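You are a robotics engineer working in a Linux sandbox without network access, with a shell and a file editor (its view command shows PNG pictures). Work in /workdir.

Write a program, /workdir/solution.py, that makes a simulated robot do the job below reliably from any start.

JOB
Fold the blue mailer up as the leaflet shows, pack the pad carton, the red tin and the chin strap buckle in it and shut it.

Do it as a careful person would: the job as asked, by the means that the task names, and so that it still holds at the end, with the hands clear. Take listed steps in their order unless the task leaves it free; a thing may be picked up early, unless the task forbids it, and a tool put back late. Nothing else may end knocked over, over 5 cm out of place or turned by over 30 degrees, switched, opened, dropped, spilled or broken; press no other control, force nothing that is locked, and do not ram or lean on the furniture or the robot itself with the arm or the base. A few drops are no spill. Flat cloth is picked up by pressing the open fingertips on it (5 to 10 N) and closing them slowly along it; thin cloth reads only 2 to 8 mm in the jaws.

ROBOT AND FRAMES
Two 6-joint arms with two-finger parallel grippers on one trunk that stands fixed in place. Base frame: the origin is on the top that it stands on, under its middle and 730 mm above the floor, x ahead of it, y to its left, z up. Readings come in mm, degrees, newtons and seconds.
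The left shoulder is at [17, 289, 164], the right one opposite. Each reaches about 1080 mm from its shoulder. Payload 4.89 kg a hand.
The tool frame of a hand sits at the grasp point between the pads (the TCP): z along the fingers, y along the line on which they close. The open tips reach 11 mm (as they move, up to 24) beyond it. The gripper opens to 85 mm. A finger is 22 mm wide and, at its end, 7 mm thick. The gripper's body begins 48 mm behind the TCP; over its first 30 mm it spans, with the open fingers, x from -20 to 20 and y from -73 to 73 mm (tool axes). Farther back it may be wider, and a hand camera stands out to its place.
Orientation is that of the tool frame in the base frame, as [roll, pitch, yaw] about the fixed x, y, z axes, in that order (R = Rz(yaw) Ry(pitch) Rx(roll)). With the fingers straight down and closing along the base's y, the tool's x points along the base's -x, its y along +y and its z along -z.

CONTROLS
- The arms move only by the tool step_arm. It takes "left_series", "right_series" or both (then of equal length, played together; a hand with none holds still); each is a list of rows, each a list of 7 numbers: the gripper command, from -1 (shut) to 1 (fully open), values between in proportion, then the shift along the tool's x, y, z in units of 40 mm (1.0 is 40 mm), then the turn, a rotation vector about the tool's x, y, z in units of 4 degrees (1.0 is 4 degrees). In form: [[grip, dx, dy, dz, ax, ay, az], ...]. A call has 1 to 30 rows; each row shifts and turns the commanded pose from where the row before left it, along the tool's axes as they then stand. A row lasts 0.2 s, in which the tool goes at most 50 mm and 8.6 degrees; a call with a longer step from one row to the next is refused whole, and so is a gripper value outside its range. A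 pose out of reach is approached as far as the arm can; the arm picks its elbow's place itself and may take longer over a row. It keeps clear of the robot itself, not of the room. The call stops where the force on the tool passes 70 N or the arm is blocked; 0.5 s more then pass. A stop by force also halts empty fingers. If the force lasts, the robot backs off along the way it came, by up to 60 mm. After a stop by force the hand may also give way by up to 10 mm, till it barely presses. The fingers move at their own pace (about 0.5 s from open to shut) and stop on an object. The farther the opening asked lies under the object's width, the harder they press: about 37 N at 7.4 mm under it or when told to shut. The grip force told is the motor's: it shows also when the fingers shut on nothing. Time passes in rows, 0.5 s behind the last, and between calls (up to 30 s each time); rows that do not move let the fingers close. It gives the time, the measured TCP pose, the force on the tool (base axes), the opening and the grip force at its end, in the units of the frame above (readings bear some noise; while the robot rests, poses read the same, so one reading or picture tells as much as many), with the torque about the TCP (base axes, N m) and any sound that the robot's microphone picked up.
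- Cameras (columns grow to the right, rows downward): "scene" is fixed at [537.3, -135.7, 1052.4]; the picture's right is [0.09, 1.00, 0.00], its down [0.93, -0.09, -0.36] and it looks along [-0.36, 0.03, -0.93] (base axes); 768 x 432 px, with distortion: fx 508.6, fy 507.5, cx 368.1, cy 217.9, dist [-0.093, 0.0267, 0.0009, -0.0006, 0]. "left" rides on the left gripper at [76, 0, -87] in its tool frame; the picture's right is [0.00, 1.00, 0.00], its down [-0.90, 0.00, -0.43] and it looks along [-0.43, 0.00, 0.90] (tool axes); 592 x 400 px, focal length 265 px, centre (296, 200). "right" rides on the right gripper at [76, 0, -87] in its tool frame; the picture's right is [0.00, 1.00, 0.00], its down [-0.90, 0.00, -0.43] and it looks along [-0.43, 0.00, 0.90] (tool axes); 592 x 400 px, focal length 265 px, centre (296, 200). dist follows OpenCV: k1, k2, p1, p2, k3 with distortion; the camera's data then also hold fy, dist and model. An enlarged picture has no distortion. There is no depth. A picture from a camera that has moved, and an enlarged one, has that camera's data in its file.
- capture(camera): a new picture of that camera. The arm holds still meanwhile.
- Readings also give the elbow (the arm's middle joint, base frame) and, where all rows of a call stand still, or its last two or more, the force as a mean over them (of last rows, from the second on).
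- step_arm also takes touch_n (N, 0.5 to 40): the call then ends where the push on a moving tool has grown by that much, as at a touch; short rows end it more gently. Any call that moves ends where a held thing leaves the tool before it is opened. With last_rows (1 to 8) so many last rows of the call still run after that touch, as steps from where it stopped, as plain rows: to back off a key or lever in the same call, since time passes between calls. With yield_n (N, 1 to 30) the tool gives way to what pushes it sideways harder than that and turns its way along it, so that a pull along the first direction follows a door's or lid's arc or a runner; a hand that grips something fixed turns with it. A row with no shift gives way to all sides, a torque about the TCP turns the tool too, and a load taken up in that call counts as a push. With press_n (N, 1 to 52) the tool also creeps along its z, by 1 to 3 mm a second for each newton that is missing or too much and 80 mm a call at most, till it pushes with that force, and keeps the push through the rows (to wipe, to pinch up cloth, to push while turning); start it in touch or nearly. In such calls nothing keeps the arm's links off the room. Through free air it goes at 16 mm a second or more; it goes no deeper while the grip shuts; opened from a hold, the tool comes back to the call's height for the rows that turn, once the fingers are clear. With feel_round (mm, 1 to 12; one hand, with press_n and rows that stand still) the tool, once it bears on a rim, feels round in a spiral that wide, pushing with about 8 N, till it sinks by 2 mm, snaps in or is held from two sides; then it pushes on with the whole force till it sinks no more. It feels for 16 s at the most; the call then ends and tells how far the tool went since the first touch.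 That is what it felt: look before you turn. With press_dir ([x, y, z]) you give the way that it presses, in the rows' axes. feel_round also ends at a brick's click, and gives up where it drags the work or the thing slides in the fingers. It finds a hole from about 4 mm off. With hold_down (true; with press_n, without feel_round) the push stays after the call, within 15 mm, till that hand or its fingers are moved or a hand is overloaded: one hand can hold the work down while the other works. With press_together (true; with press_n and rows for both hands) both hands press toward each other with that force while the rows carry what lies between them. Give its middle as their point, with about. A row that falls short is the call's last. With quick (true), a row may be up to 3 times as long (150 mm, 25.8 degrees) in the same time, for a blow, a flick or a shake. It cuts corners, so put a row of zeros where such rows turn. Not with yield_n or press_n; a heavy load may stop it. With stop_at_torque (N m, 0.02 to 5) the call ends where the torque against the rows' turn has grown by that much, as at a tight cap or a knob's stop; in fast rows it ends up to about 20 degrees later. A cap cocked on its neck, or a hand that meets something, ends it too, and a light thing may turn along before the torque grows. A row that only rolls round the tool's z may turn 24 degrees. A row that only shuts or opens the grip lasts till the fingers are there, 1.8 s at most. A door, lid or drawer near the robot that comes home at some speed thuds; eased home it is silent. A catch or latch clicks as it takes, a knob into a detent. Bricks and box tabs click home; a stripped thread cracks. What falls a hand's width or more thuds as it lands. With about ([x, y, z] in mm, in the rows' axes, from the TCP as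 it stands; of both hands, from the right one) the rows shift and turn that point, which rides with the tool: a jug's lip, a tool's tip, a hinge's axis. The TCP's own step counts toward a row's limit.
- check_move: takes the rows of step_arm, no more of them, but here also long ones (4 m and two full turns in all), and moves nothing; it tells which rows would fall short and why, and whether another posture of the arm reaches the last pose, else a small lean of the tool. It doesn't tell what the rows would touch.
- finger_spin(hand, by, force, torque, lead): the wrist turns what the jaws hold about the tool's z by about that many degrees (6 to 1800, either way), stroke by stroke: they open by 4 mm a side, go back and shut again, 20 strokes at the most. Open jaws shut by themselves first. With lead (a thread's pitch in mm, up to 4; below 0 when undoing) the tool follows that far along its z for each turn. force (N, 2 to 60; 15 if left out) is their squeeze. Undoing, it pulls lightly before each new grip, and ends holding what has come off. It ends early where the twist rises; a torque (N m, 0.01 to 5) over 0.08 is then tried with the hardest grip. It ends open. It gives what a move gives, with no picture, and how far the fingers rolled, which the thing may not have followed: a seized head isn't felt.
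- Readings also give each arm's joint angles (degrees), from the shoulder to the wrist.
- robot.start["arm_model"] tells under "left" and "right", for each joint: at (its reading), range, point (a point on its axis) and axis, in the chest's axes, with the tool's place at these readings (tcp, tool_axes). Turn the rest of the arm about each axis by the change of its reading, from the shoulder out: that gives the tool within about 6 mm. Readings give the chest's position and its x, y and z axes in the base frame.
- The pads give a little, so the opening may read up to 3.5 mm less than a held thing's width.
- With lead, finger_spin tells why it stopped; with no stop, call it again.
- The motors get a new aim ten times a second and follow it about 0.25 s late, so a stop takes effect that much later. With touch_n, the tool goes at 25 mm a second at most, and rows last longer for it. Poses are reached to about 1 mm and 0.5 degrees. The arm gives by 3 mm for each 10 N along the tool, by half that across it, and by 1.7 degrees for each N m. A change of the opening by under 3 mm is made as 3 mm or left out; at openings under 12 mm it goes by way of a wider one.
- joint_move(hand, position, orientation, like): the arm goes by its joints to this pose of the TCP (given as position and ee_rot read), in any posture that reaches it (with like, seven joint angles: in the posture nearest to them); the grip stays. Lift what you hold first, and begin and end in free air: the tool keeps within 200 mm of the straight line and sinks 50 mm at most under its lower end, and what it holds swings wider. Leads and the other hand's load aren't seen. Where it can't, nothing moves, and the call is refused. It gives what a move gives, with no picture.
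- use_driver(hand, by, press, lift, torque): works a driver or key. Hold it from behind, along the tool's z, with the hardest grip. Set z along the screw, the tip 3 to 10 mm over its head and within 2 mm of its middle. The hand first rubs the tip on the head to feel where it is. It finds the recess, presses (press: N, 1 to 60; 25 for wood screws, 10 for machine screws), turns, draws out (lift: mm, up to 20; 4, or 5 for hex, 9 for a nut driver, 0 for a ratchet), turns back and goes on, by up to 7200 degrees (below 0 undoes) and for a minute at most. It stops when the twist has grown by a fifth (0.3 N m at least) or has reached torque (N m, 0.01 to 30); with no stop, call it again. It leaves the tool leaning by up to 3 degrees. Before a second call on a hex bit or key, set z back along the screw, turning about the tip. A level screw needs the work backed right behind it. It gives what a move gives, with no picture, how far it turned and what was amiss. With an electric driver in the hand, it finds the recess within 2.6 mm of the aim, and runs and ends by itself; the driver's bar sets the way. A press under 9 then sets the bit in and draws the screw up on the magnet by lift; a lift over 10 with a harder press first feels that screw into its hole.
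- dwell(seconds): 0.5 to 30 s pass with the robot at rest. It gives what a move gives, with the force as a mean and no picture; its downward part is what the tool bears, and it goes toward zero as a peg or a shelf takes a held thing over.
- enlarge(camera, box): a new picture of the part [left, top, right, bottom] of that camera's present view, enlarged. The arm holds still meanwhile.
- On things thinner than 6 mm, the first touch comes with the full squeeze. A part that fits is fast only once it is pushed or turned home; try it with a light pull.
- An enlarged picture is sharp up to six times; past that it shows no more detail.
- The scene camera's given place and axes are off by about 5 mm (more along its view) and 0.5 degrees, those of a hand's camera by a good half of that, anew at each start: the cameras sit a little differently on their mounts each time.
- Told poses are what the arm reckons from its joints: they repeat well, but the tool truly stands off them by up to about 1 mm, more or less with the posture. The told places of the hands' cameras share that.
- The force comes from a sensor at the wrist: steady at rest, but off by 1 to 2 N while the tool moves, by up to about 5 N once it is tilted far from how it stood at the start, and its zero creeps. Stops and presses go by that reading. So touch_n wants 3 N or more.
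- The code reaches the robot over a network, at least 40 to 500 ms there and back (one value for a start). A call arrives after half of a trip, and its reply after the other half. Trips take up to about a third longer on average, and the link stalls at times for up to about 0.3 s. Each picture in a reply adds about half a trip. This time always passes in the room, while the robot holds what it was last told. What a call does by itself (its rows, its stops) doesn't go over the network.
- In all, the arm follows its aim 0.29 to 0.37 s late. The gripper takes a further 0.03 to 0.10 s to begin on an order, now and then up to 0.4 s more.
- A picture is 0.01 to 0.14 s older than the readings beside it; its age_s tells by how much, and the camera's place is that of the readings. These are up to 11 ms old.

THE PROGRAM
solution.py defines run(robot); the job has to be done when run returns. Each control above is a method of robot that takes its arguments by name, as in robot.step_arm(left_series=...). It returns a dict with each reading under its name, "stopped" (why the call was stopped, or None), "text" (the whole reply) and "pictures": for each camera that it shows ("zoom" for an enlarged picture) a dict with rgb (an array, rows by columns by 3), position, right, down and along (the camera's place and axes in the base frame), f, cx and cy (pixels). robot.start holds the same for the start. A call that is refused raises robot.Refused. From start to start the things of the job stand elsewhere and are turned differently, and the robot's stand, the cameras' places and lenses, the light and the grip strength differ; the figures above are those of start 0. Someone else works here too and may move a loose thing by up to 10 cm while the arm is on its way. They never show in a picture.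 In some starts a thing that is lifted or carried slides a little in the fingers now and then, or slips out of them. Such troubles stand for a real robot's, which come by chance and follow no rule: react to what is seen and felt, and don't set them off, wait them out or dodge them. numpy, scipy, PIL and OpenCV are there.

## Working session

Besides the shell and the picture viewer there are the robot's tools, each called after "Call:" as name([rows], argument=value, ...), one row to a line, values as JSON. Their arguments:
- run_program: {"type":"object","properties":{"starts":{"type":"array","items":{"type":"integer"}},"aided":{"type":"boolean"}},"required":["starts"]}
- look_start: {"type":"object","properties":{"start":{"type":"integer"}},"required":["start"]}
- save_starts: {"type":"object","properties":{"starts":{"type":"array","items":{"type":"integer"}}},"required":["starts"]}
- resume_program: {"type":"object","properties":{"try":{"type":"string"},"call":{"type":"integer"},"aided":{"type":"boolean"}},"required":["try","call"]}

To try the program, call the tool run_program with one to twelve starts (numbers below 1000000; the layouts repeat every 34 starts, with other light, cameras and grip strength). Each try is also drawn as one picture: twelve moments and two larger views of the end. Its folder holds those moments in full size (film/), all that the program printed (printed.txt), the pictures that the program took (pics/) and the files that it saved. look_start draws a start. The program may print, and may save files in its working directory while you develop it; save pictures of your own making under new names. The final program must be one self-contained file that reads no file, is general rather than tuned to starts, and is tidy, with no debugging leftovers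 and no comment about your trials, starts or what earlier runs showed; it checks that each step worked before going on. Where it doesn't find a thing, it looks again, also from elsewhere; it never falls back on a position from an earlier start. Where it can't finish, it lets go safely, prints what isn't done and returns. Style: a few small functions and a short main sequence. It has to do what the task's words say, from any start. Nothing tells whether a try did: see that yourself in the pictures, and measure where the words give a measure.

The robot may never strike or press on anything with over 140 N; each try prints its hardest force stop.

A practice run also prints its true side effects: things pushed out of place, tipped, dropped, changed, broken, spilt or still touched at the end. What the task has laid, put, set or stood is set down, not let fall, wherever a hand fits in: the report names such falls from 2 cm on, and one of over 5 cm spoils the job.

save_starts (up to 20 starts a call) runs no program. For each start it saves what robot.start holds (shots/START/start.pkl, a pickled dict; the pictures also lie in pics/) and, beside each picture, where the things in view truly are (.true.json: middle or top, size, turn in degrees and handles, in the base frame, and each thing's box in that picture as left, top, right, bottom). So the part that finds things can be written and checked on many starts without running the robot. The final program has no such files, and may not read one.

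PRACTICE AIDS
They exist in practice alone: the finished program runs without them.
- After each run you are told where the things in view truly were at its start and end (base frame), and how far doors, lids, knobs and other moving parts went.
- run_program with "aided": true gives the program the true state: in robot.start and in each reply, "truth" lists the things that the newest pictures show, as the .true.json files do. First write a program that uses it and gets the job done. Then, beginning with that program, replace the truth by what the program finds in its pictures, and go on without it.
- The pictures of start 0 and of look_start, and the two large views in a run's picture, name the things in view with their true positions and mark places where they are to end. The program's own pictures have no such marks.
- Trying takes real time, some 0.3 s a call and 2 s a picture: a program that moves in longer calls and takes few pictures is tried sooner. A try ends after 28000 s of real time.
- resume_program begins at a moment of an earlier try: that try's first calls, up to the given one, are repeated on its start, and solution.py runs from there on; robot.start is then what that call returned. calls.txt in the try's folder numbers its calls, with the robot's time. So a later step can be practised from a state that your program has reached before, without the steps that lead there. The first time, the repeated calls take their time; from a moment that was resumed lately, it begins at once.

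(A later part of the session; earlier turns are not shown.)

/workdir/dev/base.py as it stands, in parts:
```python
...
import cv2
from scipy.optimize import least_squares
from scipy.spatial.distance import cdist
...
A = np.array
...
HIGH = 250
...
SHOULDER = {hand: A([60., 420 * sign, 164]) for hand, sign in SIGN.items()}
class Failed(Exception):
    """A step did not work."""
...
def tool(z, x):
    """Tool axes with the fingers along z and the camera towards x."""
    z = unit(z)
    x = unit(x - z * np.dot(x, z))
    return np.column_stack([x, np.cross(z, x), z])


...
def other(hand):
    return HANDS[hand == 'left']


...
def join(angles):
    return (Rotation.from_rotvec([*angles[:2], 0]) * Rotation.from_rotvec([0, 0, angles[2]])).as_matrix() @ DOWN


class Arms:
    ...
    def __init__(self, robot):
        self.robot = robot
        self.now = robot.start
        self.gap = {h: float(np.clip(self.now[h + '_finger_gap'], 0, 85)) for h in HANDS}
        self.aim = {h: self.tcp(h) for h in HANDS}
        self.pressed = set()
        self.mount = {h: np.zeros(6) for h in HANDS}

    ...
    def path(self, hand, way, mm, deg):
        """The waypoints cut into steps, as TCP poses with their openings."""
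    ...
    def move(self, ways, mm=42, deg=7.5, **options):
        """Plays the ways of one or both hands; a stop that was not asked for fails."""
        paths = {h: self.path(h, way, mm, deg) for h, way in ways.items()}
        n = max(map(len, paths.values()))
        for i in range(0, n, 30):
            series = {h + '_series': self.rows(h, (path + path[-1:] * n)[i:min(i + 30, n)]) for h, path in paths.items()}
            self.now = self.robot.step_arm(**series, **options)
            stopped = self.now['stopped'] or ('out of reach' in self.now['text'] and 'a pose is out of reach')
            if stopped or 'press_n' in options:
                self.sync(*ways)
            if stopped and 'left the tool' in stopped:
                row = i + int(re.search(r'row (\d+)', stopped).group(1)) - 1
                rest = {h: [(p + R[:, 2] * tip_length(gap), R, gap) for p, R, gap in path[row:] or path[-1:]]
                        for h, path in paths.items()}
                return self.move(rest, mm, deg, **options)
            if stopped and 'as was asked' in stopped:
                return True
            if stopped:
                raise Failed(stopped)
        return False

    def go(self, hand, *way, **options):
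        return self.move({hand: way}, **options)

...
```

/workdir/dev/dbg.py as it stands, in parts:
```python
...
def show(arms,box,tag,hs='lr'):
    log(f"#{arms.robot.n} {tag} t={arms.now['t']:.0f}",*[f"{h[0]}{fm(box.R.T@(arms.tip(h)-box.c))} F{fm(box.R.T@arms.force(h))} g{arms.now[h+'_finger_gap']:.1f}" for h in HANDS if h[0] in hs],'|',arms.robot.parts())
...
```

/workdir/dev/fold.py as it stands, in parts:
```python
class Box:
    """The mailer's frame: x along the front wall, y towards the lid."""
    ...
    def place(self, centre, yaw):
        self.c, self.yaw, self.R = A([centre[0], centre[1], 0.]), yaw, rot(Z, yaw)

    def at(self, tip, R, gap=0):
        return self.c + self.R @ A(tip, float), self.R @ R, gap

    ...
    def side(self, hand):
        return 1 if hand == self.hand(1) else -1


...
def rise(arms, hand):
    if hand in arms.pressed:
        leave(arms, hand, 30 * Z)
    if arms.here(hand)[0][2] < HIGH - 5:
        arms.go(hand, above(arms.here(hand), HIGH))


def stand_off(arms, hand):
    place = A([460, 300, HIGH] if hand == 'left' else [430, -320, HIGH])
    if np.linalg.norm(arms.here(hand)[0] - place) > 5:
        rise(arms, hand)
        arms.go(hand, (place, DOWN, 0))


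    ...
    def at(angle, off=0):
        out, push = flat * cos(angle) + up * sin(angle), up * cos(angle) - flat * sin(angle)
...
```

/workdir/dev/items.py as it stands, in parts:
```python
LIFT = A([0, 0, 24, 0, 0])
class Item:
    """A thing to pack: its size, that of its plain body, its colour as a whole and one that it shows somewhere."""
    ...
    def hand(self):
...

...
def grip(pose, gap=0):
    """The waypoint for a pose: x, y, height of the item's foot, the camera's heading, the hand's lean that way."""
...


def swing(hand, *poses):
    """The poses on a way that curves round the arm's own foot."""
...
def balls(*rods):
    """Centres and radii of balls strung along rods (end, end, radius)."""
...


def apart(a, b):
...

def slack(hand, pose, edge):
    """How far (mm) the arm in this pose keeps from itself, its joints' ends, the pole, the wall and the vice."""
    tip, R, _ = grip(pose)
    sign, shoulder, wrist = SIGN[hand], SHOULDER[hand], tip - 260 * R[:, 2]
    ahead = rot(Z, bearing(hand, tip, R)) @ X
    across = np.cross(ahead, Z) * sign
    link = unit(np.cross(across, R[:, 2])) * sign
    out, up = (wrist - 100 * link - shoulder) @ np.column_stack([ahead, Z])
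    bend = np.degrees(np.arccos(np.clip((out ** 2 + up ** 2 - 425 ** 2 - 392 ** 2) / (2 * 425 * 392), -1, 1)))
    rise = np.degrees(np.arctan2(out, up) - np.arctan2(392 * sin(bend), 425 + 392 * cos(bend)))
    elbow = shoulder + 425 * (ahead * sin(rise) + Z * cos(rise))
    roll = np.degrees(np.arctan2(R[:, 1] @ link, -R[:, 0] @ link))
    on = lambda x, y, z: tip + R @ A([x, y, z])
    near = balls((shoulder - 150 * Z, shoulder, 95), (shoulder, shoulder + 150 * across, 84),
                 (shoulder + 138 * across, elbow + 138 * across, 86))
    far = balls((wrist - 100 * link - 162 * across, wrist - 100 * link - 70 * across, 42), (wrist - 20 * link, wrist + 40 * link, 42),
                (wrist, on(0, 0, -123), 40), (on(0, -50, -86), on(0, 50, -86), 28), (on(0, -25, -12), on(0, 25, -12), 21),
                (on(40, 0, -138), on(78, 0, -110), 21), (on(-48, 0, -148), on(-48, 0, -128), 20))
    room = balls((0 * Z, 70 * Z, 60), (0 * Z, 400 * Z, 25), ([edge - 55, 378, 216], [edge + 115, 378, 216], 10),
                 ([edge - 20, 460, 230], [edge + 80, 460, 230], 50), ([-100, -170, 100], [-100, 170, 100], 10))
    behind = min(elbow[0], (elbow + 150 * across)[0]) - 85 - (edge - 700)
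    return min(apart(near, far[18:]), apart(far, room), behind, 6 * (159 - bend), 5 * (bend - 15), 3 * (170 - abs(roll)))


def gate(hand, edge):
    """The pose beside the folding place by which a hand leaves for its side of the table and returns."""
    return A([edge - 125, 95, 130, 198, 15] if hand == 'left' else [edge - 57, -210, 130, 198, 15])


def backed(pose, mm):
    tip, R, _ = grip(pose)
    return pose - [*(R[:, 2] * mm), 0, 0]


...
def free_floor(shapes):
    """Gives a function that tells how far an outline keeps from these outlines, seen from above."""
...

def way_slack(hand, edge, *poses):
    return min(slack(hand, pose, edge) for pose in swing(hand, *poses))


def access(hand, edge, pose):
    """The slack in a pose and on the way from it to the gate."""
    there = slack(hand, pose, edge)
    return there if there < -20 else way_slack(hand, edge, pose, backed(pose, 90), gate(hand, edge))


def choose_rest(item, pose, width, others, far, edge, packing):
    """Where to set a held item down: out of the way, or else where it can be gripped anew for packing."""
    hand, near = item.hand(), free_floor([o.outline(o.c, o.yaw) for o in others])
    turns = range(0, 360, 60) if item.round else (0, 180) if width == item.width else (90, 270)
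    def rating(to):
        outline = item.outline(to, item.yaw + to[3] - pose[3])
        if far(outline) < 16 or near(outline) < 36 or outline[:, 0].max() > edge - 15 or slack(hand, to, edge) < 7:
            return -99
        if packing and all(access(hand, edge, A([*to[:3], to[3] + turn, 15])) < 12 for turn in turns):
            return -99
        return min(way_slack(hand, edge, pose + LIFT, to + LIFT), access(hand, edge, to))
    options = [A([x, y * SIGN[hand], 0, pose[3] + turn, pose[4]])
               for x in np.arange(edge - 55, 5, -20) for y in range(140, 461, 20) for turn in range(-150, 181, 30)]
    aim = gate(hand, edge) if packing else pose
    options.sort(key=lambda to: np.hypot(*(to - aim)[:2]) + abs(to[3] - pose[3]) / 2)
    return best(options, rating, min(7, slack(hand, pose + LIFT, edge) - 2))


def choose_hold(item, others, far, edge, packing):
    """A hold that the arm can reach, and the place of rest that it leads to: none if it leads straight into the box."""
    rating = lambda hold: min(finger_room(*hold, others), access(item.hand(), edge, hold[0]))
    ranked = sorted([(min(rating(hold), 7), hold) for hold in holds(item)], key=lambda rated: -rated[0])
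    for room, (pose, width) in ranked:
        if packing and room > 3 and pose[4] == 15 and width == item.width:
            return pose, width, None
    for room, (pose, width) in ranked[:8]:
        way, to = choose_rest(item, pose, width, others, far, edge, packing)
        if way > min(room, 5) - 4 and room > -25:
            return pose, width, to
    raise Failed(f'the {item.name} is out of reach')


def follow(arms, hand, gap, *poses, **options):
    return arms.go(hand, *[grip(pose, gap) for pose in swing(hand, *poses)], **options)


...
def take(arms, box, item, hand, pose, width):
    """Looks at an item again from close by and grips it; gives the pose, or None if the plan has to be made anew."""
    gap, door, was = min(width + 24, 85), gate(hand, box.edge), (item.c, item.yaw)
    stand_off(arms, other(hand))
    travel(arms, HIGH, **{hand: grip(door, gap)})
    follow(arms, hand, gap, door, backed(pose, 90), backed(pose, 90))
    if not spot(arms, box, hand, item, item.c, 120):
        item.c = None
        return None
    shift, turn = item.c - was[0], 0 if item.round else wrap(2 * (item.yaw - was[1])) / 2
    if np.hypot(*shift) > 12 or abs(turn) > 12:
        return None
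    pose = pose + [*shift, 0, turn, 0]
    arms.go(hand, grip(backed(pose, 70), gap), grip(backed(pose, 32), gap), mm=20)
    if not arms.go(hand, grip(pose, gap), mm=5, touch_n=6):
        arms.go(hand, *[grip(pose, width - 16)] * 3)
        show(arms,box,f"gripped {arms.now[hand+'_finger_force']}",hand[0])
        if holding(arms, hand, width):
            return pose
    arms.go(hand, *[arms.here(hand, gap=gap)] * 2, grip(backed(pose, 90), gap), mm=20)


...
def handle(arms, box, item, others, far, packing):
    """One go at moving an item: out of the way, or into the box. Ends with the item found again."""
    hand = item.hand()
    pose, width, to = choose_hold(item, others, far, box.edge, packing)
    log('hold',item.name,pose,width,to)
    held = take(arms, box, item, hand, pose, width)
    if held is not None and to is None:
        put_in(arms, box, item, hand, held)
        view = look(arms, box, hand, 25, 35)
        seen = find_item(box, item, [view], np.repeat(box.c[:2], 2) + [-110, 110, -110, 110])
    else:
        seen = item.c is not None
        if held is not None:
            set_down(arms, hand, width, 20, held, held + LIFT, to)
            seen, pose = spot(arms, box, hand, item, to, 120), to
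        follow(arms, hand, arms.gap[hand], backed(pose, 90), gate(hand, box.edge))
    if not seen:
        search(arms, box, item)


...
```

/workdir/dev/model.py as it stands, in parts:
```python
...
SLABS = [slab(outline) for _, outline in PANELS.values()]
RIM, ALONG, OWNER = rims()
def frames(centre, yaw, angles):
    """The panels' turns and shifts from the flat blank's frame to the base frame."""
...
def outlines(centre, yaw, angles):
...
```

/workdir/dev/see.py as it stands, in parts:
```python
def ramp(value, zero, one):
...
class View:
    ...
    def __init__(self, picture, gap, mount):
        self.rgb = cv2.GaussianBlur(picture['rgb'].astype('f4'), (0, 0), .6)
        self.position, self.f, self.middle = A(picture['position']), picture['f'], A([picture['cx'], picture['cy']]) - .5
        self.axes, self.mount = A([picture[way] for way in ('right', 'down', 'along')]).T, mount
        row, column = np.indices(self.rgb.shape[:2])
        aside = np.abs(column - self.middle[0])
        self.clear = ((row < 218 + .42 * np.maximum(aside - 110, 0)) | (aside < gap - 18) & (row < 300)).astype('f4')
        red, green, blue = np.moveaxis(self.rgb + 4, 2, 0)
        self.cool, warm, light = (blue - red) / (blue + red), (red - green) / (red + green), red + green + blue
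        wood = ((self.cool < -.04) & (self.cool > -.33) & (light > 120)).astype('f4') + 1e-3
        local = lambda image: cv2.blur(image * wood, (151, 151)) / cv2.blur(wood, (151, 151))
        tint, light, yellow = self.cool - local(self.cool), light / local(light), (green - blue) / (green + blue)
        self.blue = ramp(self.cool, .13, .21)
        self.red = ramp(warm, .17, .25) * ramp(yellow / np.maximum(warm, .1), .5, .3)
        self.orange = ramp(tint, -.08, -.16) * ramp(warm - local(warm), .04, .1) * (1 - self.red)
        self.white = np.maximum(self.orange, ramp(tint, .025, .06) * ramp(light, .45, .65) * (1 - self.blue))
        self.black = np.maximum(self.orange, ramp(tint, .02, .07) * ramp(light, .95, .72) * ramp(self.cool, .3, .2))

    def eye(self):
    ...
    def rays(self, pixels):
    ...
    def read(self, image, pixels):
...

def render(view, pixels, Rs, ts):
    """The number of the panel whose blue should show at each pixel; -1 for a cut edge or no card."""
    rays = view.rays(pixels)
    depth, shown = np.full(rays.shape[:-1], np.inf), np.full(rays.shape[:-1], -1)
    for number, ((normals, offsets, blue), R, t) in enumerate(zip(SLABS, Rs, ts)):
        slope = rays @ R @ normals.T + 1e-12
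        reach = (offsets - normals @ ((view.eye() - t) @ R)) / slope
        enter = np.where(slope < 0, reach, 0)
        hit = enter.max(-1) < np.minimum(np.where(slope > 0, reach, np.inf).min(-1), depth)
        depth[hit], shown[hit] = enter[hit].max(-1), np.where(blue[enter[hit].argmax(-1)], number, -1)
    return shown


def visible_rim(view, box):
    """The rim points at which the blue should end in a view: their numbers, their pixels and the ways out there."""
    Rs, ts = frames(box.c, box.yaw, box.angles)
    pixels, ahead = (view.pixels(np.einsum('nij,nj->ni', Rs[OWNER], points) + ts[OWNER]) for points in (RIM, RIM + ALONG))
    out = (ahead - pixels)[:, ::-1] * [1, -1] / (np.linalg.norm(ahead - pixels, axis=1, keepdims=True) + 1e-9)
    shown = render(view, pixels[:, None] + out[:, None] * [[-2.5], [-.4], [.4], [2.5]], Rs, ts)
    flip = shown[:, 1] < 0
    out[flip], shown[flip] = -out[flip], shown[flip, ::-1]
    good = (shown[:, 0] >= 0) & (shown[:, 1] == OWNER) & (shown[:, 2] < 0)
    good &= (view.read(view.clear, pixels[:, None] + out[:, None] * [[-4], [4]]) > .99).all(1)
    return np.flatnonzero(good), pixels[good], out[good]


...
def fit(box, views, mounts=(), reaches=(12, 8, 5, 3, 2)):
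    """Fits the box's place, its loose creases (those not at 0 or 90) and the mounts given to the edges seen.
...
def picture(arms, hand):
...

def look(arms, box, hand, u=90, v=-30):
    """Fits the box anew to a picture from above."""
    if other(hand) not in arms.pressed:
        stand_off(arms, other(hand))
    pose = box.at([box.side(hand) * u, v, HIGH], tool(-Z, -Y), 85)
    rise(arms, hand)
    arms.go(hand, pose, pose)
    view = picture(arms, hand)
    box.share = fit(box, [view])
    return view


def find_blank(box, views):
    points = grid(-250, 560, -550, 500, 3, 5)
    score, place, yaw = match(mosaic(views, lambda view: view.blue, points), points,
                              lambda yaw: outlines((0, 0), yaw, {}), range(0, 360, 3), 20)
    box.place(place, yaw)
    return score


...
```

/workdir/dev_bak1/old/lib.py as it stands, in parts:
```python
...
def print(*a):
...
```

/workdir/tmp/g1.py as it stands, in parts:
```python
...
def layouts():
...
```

```bash
cd /workdir && cp -r dev dev_bak2 && python3 - <<'E'
s=open('dev/base.py').read()
s=s.replace("from scipy.optimize import least_squares","from scipy.optimize import least_squares, minimize")
s=s.replace("        self.pressed = set()\n","        self.pressed, self.clicks = set(), 0\n")
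s=s.replace("""            stopped = self.now['stopped'] or ('out of reach' in self.now['text'] and 'a pose is out of reach')
""","""            self.clicks += str(self.now.get('heard')).count('click')
            stopped = self.now['stopped'] or ('out of reach' in self.now['text'] and 'a pose is out of reach')
""")
s=s.replace("            if stopped and 'left the tool' in stopped:\n","            if stopped and 'left the tool' in stopped and ('press_n' in options or all(self.gap[h] for h in ways)):\n")
open('dev/base.py','w').write(s)

s=open('dev/see.py').read()
s=s.replace("self.red = ramp(warm, .17, .25) * ramp(yellow / np.maximum(warm, .1), .5, .3)","self.red = ramp(warm, .05, .1) * ramp(warm - 1.5 * yellow, .04, .12)")
s=s.replace('''"""The number of the panel whose blue should show at each pixel; -1 for a cut edge or no card."""''','''"""The number of the panel that should show at each pixel, and whether it is blue there."""''')
s=s.replace("depth, shown = np.full(rays.shape[:-1], np.inf), np.full(rays.shape[:-1], -1)","depth, panel, blue = (np.full(rays.shape[:-1], nothing) for nothing in (np.inf, -1, False))")
s=s.replace("for number, ((normals, offsets, blue), R, t)","for number, ((normals, offsets, printed), R, t)")
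s=s.replace("""        depth[hit], shown[hit] = enter[hit].max(-1), np.where(blue[enter[hit].argmax(-1)], number, -1)
    return shown
""","""        depth[hit], panel[hit], blue[hit] = enter[hit].max(-1), number, printed[enter[hit].argmax(-1)]
    return panel, blue
""")
s=s.replace("""    shown = render(view, pixels[:, None] + out[:, None] * [[-2.5], [-.4], [.4], [2.5]], Rs, ts)
    flip = shown[:, 1] < 0
    out[flip], shown[flip] = -out[flip], shown[flip, ::-1]
    good = (shown[:, 0] >= 0) & (shown[:, 1] == OWNER) & (shown[:, 2] < 0)
""","""    panel, blue = render(view, pixels[:, None] + out[:, None] * [[-3], [-.3], [.3], [3]], Rs, ts)
    flip = ~blue[:, 1]
    out[flip], blue[flip] = -out[flip], blue[flip, ::-1]
    good = blue[:, 0] & blue[:, 1] & ~blue[:, 2] & (panel[:, 1:3] == OWNER[:, None]).any(1)
""")
a=s.index('def look('); b=s.index('def find_blank')
s=s[:a]+'''def cover_blue(box, view):
    """Moves the box to where its silhouette roughly covers the blue in a view."""
    gain = cv2.resize((view.blue - .5) * view.clear, None, fx=.25, fy=.25, interpolation=cv2.INTER_AREA)
    def loss(x):
        covered = np.zeros(gain.shape, np.uint8)
        for outline in outlines(x[:2], x[2], box.angles):
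            cv2.fillConvexPoly(covered, np.int32(view.pixels(outline) * 4), 1, shift=4)
        return -gain[covered > 0].sum()
    x = A([*box.c[:2], box.yaw])
    for size in (1, .4):
        x = minimize(loss, x, method='Nelder-Mead', options={'initial_simplex': x + size * np.eye(4, 3) * [50, 50, 20], 'xatol': .5, 'fatol': 9}).x
    box.place(x[:2], x[2])


def refit(box, view):
    """Fits the box to one view, from afar if need be; gives how far it has moved, or None if it does not show."""
    centre, yaw, angles = box.c, box.yaw, dict(box.angles)
    for afar in (False, True):
        if afar:
            cover_blue(box, view)
        box.owners, box.agrees = fit(box, [view])
        if box.agrees.sum() > max(.45 * len(box.agrees), 25):
            return np.linalg.norm(box.c - centre) + 2 * abs(box.yaw - yaw)
        box.place(centre, yaw)
        box.angles.update(angles)


def look(arms, box, hand, u=60):
    """Fits the box anew to a picture from above; gives the picture. Fails if the box is being held in a wrong place."""
    held = other(hand) in arms.pressed
    if not held:
        stand_off(arms, other(hand))
    rise(arms, hand)
    for v, z in ((25, 0), (25, 0), (0, 60), (45, 40), (25, 0)):
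        pose = box.at([box.side(hand) * u, v, HIGH + z], tool(-Z, -Y), 85)
        arms.go(hand, pose, pose)
        view = picture(arms, hand)
        moved = refit(box, view)
        lookinfo(arms,box,hand,moved)
        if moved is not None and moved < 20:
            return view
        if held:
            break
    raise Failed('the mailer is not where it should be')


'''+s[b:]
open('dev/see.py','w').write(s)

s=open('dev/items.py').read()
s=s.replace('''def slack(hand, pose, edge):
    """How far (mm) the arm in this pose keeps from itself, its joints' ends, the pole, the wall and the vice."""
    tip, R, _ = grip(pose)
''','''def slack(hand, pose, box):
    """How far (mm) the arm in this pose keeps from itself, its joints' ends, the pole, the wall, the vice and the mailer."""
    (tip, R, _), edge = grip(pose), box.edge
''')
s=s.replace("""    return min(apart(near, far[18:]), apart(far, room), behind,""","""    jaws = balls((on(0, -45, -45), on(0, 45, -45), 22), (on(-25, 0, -5), on(25, 0, -5), 26))
    return min(apart(near, far[18:]), apart(far, room), apart(np.vstack([far[27:], jaws]), box.standing), behind,""")
a=s.index('def gate('); b=s.index('def backed')
s=s[:a]+'''def gate(hand, edge):
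    """The pose beside the folding place by which a hand leaves for its side of the table and returns."""
    return A([edge - GL[0], GL[1], GL[2], 198, 15] if hand == 'left' else [edge - GR[0], GR[1], GR[2], 198, 15])


GL, GR = [150, 85, 120], [75, -215, 120]


'''+s[b:]
s=s.replace("def way_slack(hand, edge, *poses):\n    return min(slack(hand, pose, edge)","def way_slack(hand, box, *poses):\n    return min(slack(hand, pose, box)")
s=s.replace("def access(hand, edge, pose):","def access(hand, box, pose):").replace("there = slack(hand, pose, edge)\n    return there if there < -20 else way_slack(hand, edge, pose, backed(pose, 90), gate(hand, edge))","there = slack(hand, pose, box)\n    return there if there < -20 else way_slack(hand, box, pose, backed(pose, 90), gate(hand, box.edge))")
a=s.index('def choose_rest'); b=s.index('def follow')
t=s[a:b].replace("far, edge, packing","far, box, packing").replace("> edge - 15","> box.edge - 15").replace("slack(hand, to, edge)","slack(hand, to, box)").replace("(hand, edge, ","(hand, box, ").replace("np.arange(edge - 55","np.arange(box.edge - 55").replace("gate(hand, edge)","gate(hand, box.edge)").replace("pose + LIFT, edge)","pose + LIFT, box)").replace("item.hand(), edge,","item.hand(), box,")
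t=t.replace("    rating = lambda hold: min(finger_room","    points = rim_points(box)[::5]\n    box.standing = np.vstack([np.insert(points[points[:, 2] > 20], 3, 2, axis=1), [0, 0, 0, 0]])\n    rating = lambda hold: min(finger_room")
s=s[:a]+t+s[b:]
s=s.replace("choose_hold(item, others, far, box.edge, packing)","choose_hold(item, others, far, box, packing)")
open('dev/items.py','w').write(s)

s=open('dev/model.py').read()
s+='''

def rim_points(box, shift=0):
    Rs, ts = frames(box.c, box.yaw, box.angles)
    return np.einsum('nij,nj->ni', Rs[OWNER], RIM + shift) + ts[OWNER]
'''
open('dev/model.py','w').write(s)
s=open('dev/see.py').read()
s=s.replace("""    Rs, ts = frames(box.c, box.yaw, box.angles)
    pixels, ahead = (view.pixels(np.einsum('nij,nj->ni', Rs[OWNER], points) + ts[OWNER]) for points in (RIM, RIM + ALONG))
""","""    pixels, ahead = view.pixels(rim_points(box)), view.pixels(rim_points(box, ALONG))
""").replace("[[-3], [-.3], [.3], [3]], Rs, ts)","[[-3], [-.3], [.3], [3]], box)").replace("def render(view, pixels, Rs, ts):","def render(view, pixels, box):").replace("zip(SLABS, Rs, ts)","zip(SLABS, *frames(box.c, box.yaw, box.angles))")
s=s.replace("""        Rs, ts = frames(box.c, box.yaw, box.angles)
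        points = np.einsum('nij,nj->ni', Rs[OWNER], RIM) + ts[OWNER]
""","        points = rim_points(box)\n")
open('dev/see.py','w').write(s)
E
cat > tmp/g3.py <<'E'
import sys,time,os; sys.path[:0]=['/workdir/dev','/workdir/tmp']
from g1 import layouts
exec(''.join(open(f'/workdir/dev/{f}.py').read() for f in('base','model','see','items','fold')))
np.set_printoptions(suppress=True,precision=0)
rng=np.random.default_rng(int(sys.argv[1])); J=float(sys.argv[2])
if len(sys.argv)>3: GL[:],GR[:]=eval(sys.argv[3])
E400={2,4,8,10,13,14,16,19,23,25,28,32,33}
FOLDED={'front':90,'back':90,**{(n,s):90 for n in('front ear','back ear','outer','ridge','inner') for s in(-1,1)}}
for n,T in layouts().items():
    edge=400 if n in E400 else 350
    m=T['blue mailer']; c0=A(m['centre'][:2]); c1=A([edge-80,-60])
    b0=Box(c0,m['yaw']); b1=Box(c1+[3,-1]+rng.uniform(-4,4,2),-72+rng.uniform(-2,2)); b1.angles=FOLDED; b0.edge=b1.edge=edge
    far=free_floor([s for t in np.linspace(0,1,6) for s in outlines(c0+t*(c1-c0),m['yaw'],{})]+[s for y in np.arange(m['yaw'],-73,-5) for s in outlines(c1,y,{'front':85})])
    now=free_floor(outlines(c0,m['yaw'],{}))
    far2=free_floor([Item('',330,260).outline(c1,-72)])
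    I=[]
    for k,sz in(('pad carton',(80,48)),('red tin',(44,44)),('chin strap buckle',(67,37))):
        if k in T:
            i=Item(k,*sz)
            for _ in range(99):
                i.c=A(T[k]['centre'][:2])+rng.uniform(-J,J,2); i.yaw=T[k]['yaw']+rng.uniform(-J,J); o=i.outline(i.c,i.yaw)
                if now(o)>5 and o[:,0].max()<edge+15 and all(np.hypot(*(j.c-i.c))>66 for j in I) and np.hypot(*(i.c-SHOULDER[i.hand()][:2]))>127 and i.c[0]>0 and np.hypot(*i.c)>110: break
            I.append(i)
    s=f'{n:2d}'; t0=time.time(); worst=99; cnt=0
    try:
      for k,i in enumerate(I+I):
        packing=k>=len(I); O=I[k-len(I)+1:] if packing else [o for o in I if o is not i]; b=b1 if packing else b0
        for _ in range(3):
            if not packing and far(i.outline(i.c,i.yaw))>=10: break
            pose,w,to=choose_hold(i,O,far2 if packing else far,b,packing); r=access(i.hand(),b,pose); cnt+=1
            if to is None: break
            r=min(r,way_slack(i.hand(),b,pose+LIFT,to+LIFT)); worst=min(worst,r)
            s+=f" | {'WR'[packing]}{i.name[-3:]} r{r:.0f} {pose} w{w} >{to}"
            i.c=to[:2]; i.yaw+=to[3]-pose[3]
        else: worst=-50
    except Failed as e: s+=f' {e} {i.c} {i.yaw:.0f}'; worst=-99
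    print(s+f' {time.time()-t0:.1f}s' if worst<5 or time.time()-t0>12 else f'{n}:{cnt}',end='\n' if worst<5 or time.time()-t0>12 else ' ',flush=True)
E
cat > tmp/g7.py <<'E'
import sys; sys.path[:0]=['/workdir/dev']
from off import *
FOLDED={'front':90,'back':90,**{(n,s):90 for n in('front ear','back ear','outer','ridge','inner') for s in(-1,1)}}
for edge in(350,400):
    b=Box((edge-77,-61),-72); b.angles=FOLDED; b.edge=edge
    p=rim_points(b)[::5]; b.standing=np.insert(p[p[:,2]>20],3,2,axis=1)
    ins=lambda u,v,z:A([*(b.c+b.R@[u,v,0])[:2],z,b.yaw-90,15])
    for h,u,v in(('left',-25,27),('left',-9,-8),('right',22,0),('right',-25,27),('left',22,0)):
        g=gate(h,edge); print(edge,h,(g[:2]-b.c[:2])@b.R[:2,:2],round(slack(h,g,b)),round(slack(h,g+[0,0,130,0,0],b)),[round(slack(h,q,b)) for q in swing(h,g,ins(u,v-22,95))])
E
python3 tmp/g7.py; (timeout 500 python3 tmp/g3.py 0 0 > tmp/o.txt &) ; timeout 500 python3 tmp/g3.py 1 8; sleep 5; echo; cat tmp/o.txt
```

```text
350 left [-161.41  -24.31] 36 68 [36, 25, 17, 14, 18]
350 left [-161.41  -24.31] 36 68 [36, 32, 21, 15, 9]
350 right [147.08 -45.69] 29 3 [29, 29, 18, 9]
350 right [147.08 -45.69] 29 3 [29, 30, 19, 23, 18]
350 left [-161.41  -24.31] 36 68 [36, 30, 22, 19, 14, 9]
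400 left [-161.41  -24.31] 36 75 [36, 24, 16, 14, 18]
400 left [-161.41  -24.31] 36 75 [36, 31, 20, 15, 9]
400 right [147.08 -45.69] 41 -3 [41, 20, 9]
400 right [147.08 -45.69] 41 -3 [41, 30, 19, 23, 18]
400 left [-161.41  -24.31] 36 75 [36, 29, 22, 20, 15, 9]
0:6  1 | Rton r7 [  12. -270.    0.  125.   25.] w48 >[ 295. -300.    0.   95.   25.] | Rtin r16 [187. 343.   0. 318.  25.] w44 >[195. 140.   0. 258.  25.] | Rkle r-6 [273. 378.   0. 328.  25.] w37 >[175. 160.   0. 298.  25.] 2.7s
2:6 3:5 4:4 5:5 6:7 7:5 8:7 9:5 10:3 11:6 12:5 13:5 14:4 15:5 16:6 17:4 18:5 19:4 20:5 21:6 22:6 23:5 24:5 25:5 26:6 27:7 28:6 29:7 30:4 31:6 32:6 33:5 
0:6  1 | Rton r6 [  13. -264.    0.  127.   25.] w48 >[ 295. -320.    0.   97.   25.] | Rtin r15 [192. 347.   0. 314.  25.] w44 >[195. 140.   0. 254.  25.] | Rkle r-4 [277. 378.   0. 320.  25.] w37 >[175. 140.   0. 260.  25.] 2.0s
2:5 3:5 4:4 5:5 6:7 7:5 8:7 9:5 10:3 11:6 12:5 13:5 14:4 15:5 16:6 17:4 18:5 19:4 20:5 21:6 22:6 23:5 24:5 25:5 26:6 27:7 28:6 29:7 30:4 31:6 32:6 33:6 
```

```bash
cd /workdir; ls dev; wc -l dev/*.py; cat dev/b.sh; cat dev/base.py
```

```text
b.sh
base.py
dbg.py
dry.py
e10.py
e5.py
e6.py
e7.py
e8.py
e9.py
fold.py
items.py
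kin.py
lid.py
model.py
off.py
old
p.sh
see.py
sweep.py
tile.py
  167 dev/base.py
   55 dev/dbg.py
   81 dev/dry.py
   39 dev/e10.py
   17 dev/e5.py
   20 dev/e6.py
    6 dev/e7.py
   26 dev/e8.py
   17 dev/e9.py
  266 dev/fold.py
  300 dev/items.py
   38 dev/kin.py
   77 dev/lid.py
   63 dev/model.py
   37 dev/off.py
  221 dev/see.py
   16 dev/sweep.py
   14 dev/tile.py
 1460 total
#!/bin/bash
cd /workdir/dev; cat base.py model.py see.py items.py fold.py lid.py dbg.py $1.py > /workdir/solution.py; python3 -m py_compile /workdir/solution.py
import re

import numpy as np
import cv2
from scipy.optimize import least_squares, minimize
from scipy.spatial.distance import cdist
from scipy.spatial.transform import Rotation

A = np.array
X, Y, Z = np.eye(3)
HANDS = ('left', 'right')
HIGH = 250
DOWN = np.diag([-1., 1., -1.])
SIGN = {'left': 1, 'right': -1}
SHOULDER = {hand: A([60., 420 * sign, 164]) for hand, sign in SIGN.items()}


class Failed(Exception):
    """A step did not work."""


def unit(v):
    return A(v, float) / np.linalg.norm(v)


def rot(axis, deg):
    return Rotation.from_rotvec(unit(axis) * np.radians(deg)).as_matrix()


def cos(deg):
    return np.cos(np.radians(deg))


def sin(deg):
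    return np.sin(np.radians(deg))


def tool(z, x):
    """Tool axes with the fingers along z and the camera towards x."""
    z = unit(z)
    x = unit(x - z * np.dot(x, z))
    return np.column_stack([x, np.cross(z, x), z])


def lean(towards, deg, camera):
    """Fingers down, camera as given, then the hand tilted to one side."""
    return rot(np.cross(Z, towards), deg) @ tool(-Z, camera)


def tip_length(gap):
    """How far the fingertips reach beyond the TCP at this opening."""
    return np.sqrt(57.5 ** 2 - (gap / 2 - 5.7) ** 2) - 33


def other(hand):
    return HANDS[hand == 'left']


def bearing(hand, tip, R):
    """The direction of the arm's plane, in degrees."""
    x, y, _ = tip - 260 * R[:, 2] - SHOULDER[hand]
    return np.degrees(np.arctan2(y, x) + SIGN[hand] * np.arcsin(min(134 / np.hypot(x, y), 1)))


def wrap(angle, middle=0):
    return (angle - middle + 180) % 360 - 180 + middle


def split(hand, tip, R):
    """Tilt vector and spin of the tool, the spin within the wrist's range."""
    axis = np.cross(-Z, R[:, 2])
    tilt = axis / max(np.linalg.norm(axis), 1e-9) * np.arccos(np.clip(-R[2, 2], -1, 1))
    x = Rotation.from_rotvec(-tilt).apply(R[:, 0])
    spin = wrap(np.degrees(np.arctan2(-x[1], -x[0])), bearing(hand, tip, R))
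    return A([tilt[0], tilt[1], np.radians(spin)])


def join(angles):
    return (Rotation.from_rotvec([*angles[:2], 0]) * Rotation.from_rotvec([0, 0, angles[2]])).as_matrix() @ DOWN


class Arms:
    """Moves the hands along waypoints (fingertip position, axes, opening)."""

    def __init__(self, robot):
        self.robot = robot
        self.now = robot.start
        self.gap = {h: float(np.clip(self.now[h + '_finger_gap'], 0, 85)) for h in HANDS}
        self.aim = {h: self.tcp(h) for h in HANDS}
        self.pressed, self.clicks = set(), 0
        self.mount = {h: np.zeros(6) for h in HANDS}

    def tcp(self, hand):
        R = Rotation.from_euler('xyz', self.now[hand + '_ee_rot'], degrees=True).as_matrix()
        return A(self.now[hand + '_position'], float), R

    def tip(self, hand):
        p, R = self.tcp(hand)
        return p + R[:, 2] * tip_length(self.now[hand + '_finger_gap'])

    def force(self, hand):
        return A(self.now[hand + '_contact_force'], float)

    def here(self, hand, shift=(0, 0, 0), gap=None):
        """The waypoint last aimed at, shifted or with another opening."""
        p, R = self.aim[hand]
        return p + R[:, 2] * tip_length(self.gap[hand]) + shift, R, self.gap[hand] if gap is None else gap

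    def path(self, hand, way, mm, deg):
        """The waypoints cut into steps, as TCP poses with their openings."""
        p, R = self.aim[hand]
        steps = []
        for tip, R1, gap in way:
            tip0 = p + R[:, 2] * tip_length(gap)
            a0, a1 = split(hand, tip0, R), split(hand, tip, R1)
            turn = np.degrees(np.linalg.norm(a1 - a0))
            n = int(max(np.linalg.norm(tip - tip0) / mm, turn / deg) - 1e-3) + 1
            for t in np.arange(1, n + 1) / n:
                R = join(a0 + (a1 - a0) * t)
                p = tip0 + (tip - tip0) * t - R[:, 2] * tip_length(gap)
                steps.append((p, R, gap))
        return steps

    def rows(self, hand, steps):
        rows = []
        for q, Q, gap in steps:
            p, R = self.aim[hand]
            turn = Rotation.from_matrix(R.T @ Q).as_rotvec(degrees=True)
            rows.append([float(v) for v in (gap / 42.5 - 1, *R.T @ (q - p) / 40, *turn / 4)])
            self.aim[hand], self.gap[hand] = (q, Q), gap
        return rows

    def sync(self, *hands):
        self.aim.update({h: self.tcp(h) for h in hands})

    def move(self, ways, mm=42, deg=7.5, **options):
        """Plays the ways of one or both hands; a stop that was not asked for fails."""
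        paths = {h: self.path(h, way, mm, deg) for h, way in ways.items()}
        n = max(map(len, paths.values()))
        for i in range(0, n, 30):
            series = {h + '_series': self.rows(h, (path + path[-1:] * n)[i:min(i + 30, n)]) for h, path in paths.items()}
            self.now = self.robot.step_arm(**series, **options)
            self.clicks += str(self.now.get('heard')).count('click')
            stopped = self.now['stopped'] or ('out of reach' in self.now['text'] and 'a pose is out of reach')
            if stopped or 'press_n' in options:
                self.sync(*ways)
            if stopped and 'left the tool' in stopped and ('press_n' in options or all(self.gap[h] for h in ways)):
                row = i + int(re.search(r'row (\d+)', stopped).group(1)) - 1
                rest = {h: [(p + R[:, 2] * tip_length(gap), R, gap) for p, R, gap in path[row:] or path[-1:]]
                        for h, path in paths.items()}
                return self.move(rest, mm, deg, **options)
            if stopped and 'as was asked' in stopped:
                return True
            if stopped:
                raise Failed(stopped)
        return False

    def go(self, hand, *way, **options):
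        return self.move({hand: way}, **options)

    def press(self, hand, direction, newtons, *way, **options):
        along = self.aim[hand][1].T @ unit(direction)
        self.pressed.add(hand)
        return self.go(hand, *way, press_n=newtons, press_dir=along.tolist(), **options)

    def wait(self, seconds):
        self.now = self.robot.dwell(seconds=seconds)
```

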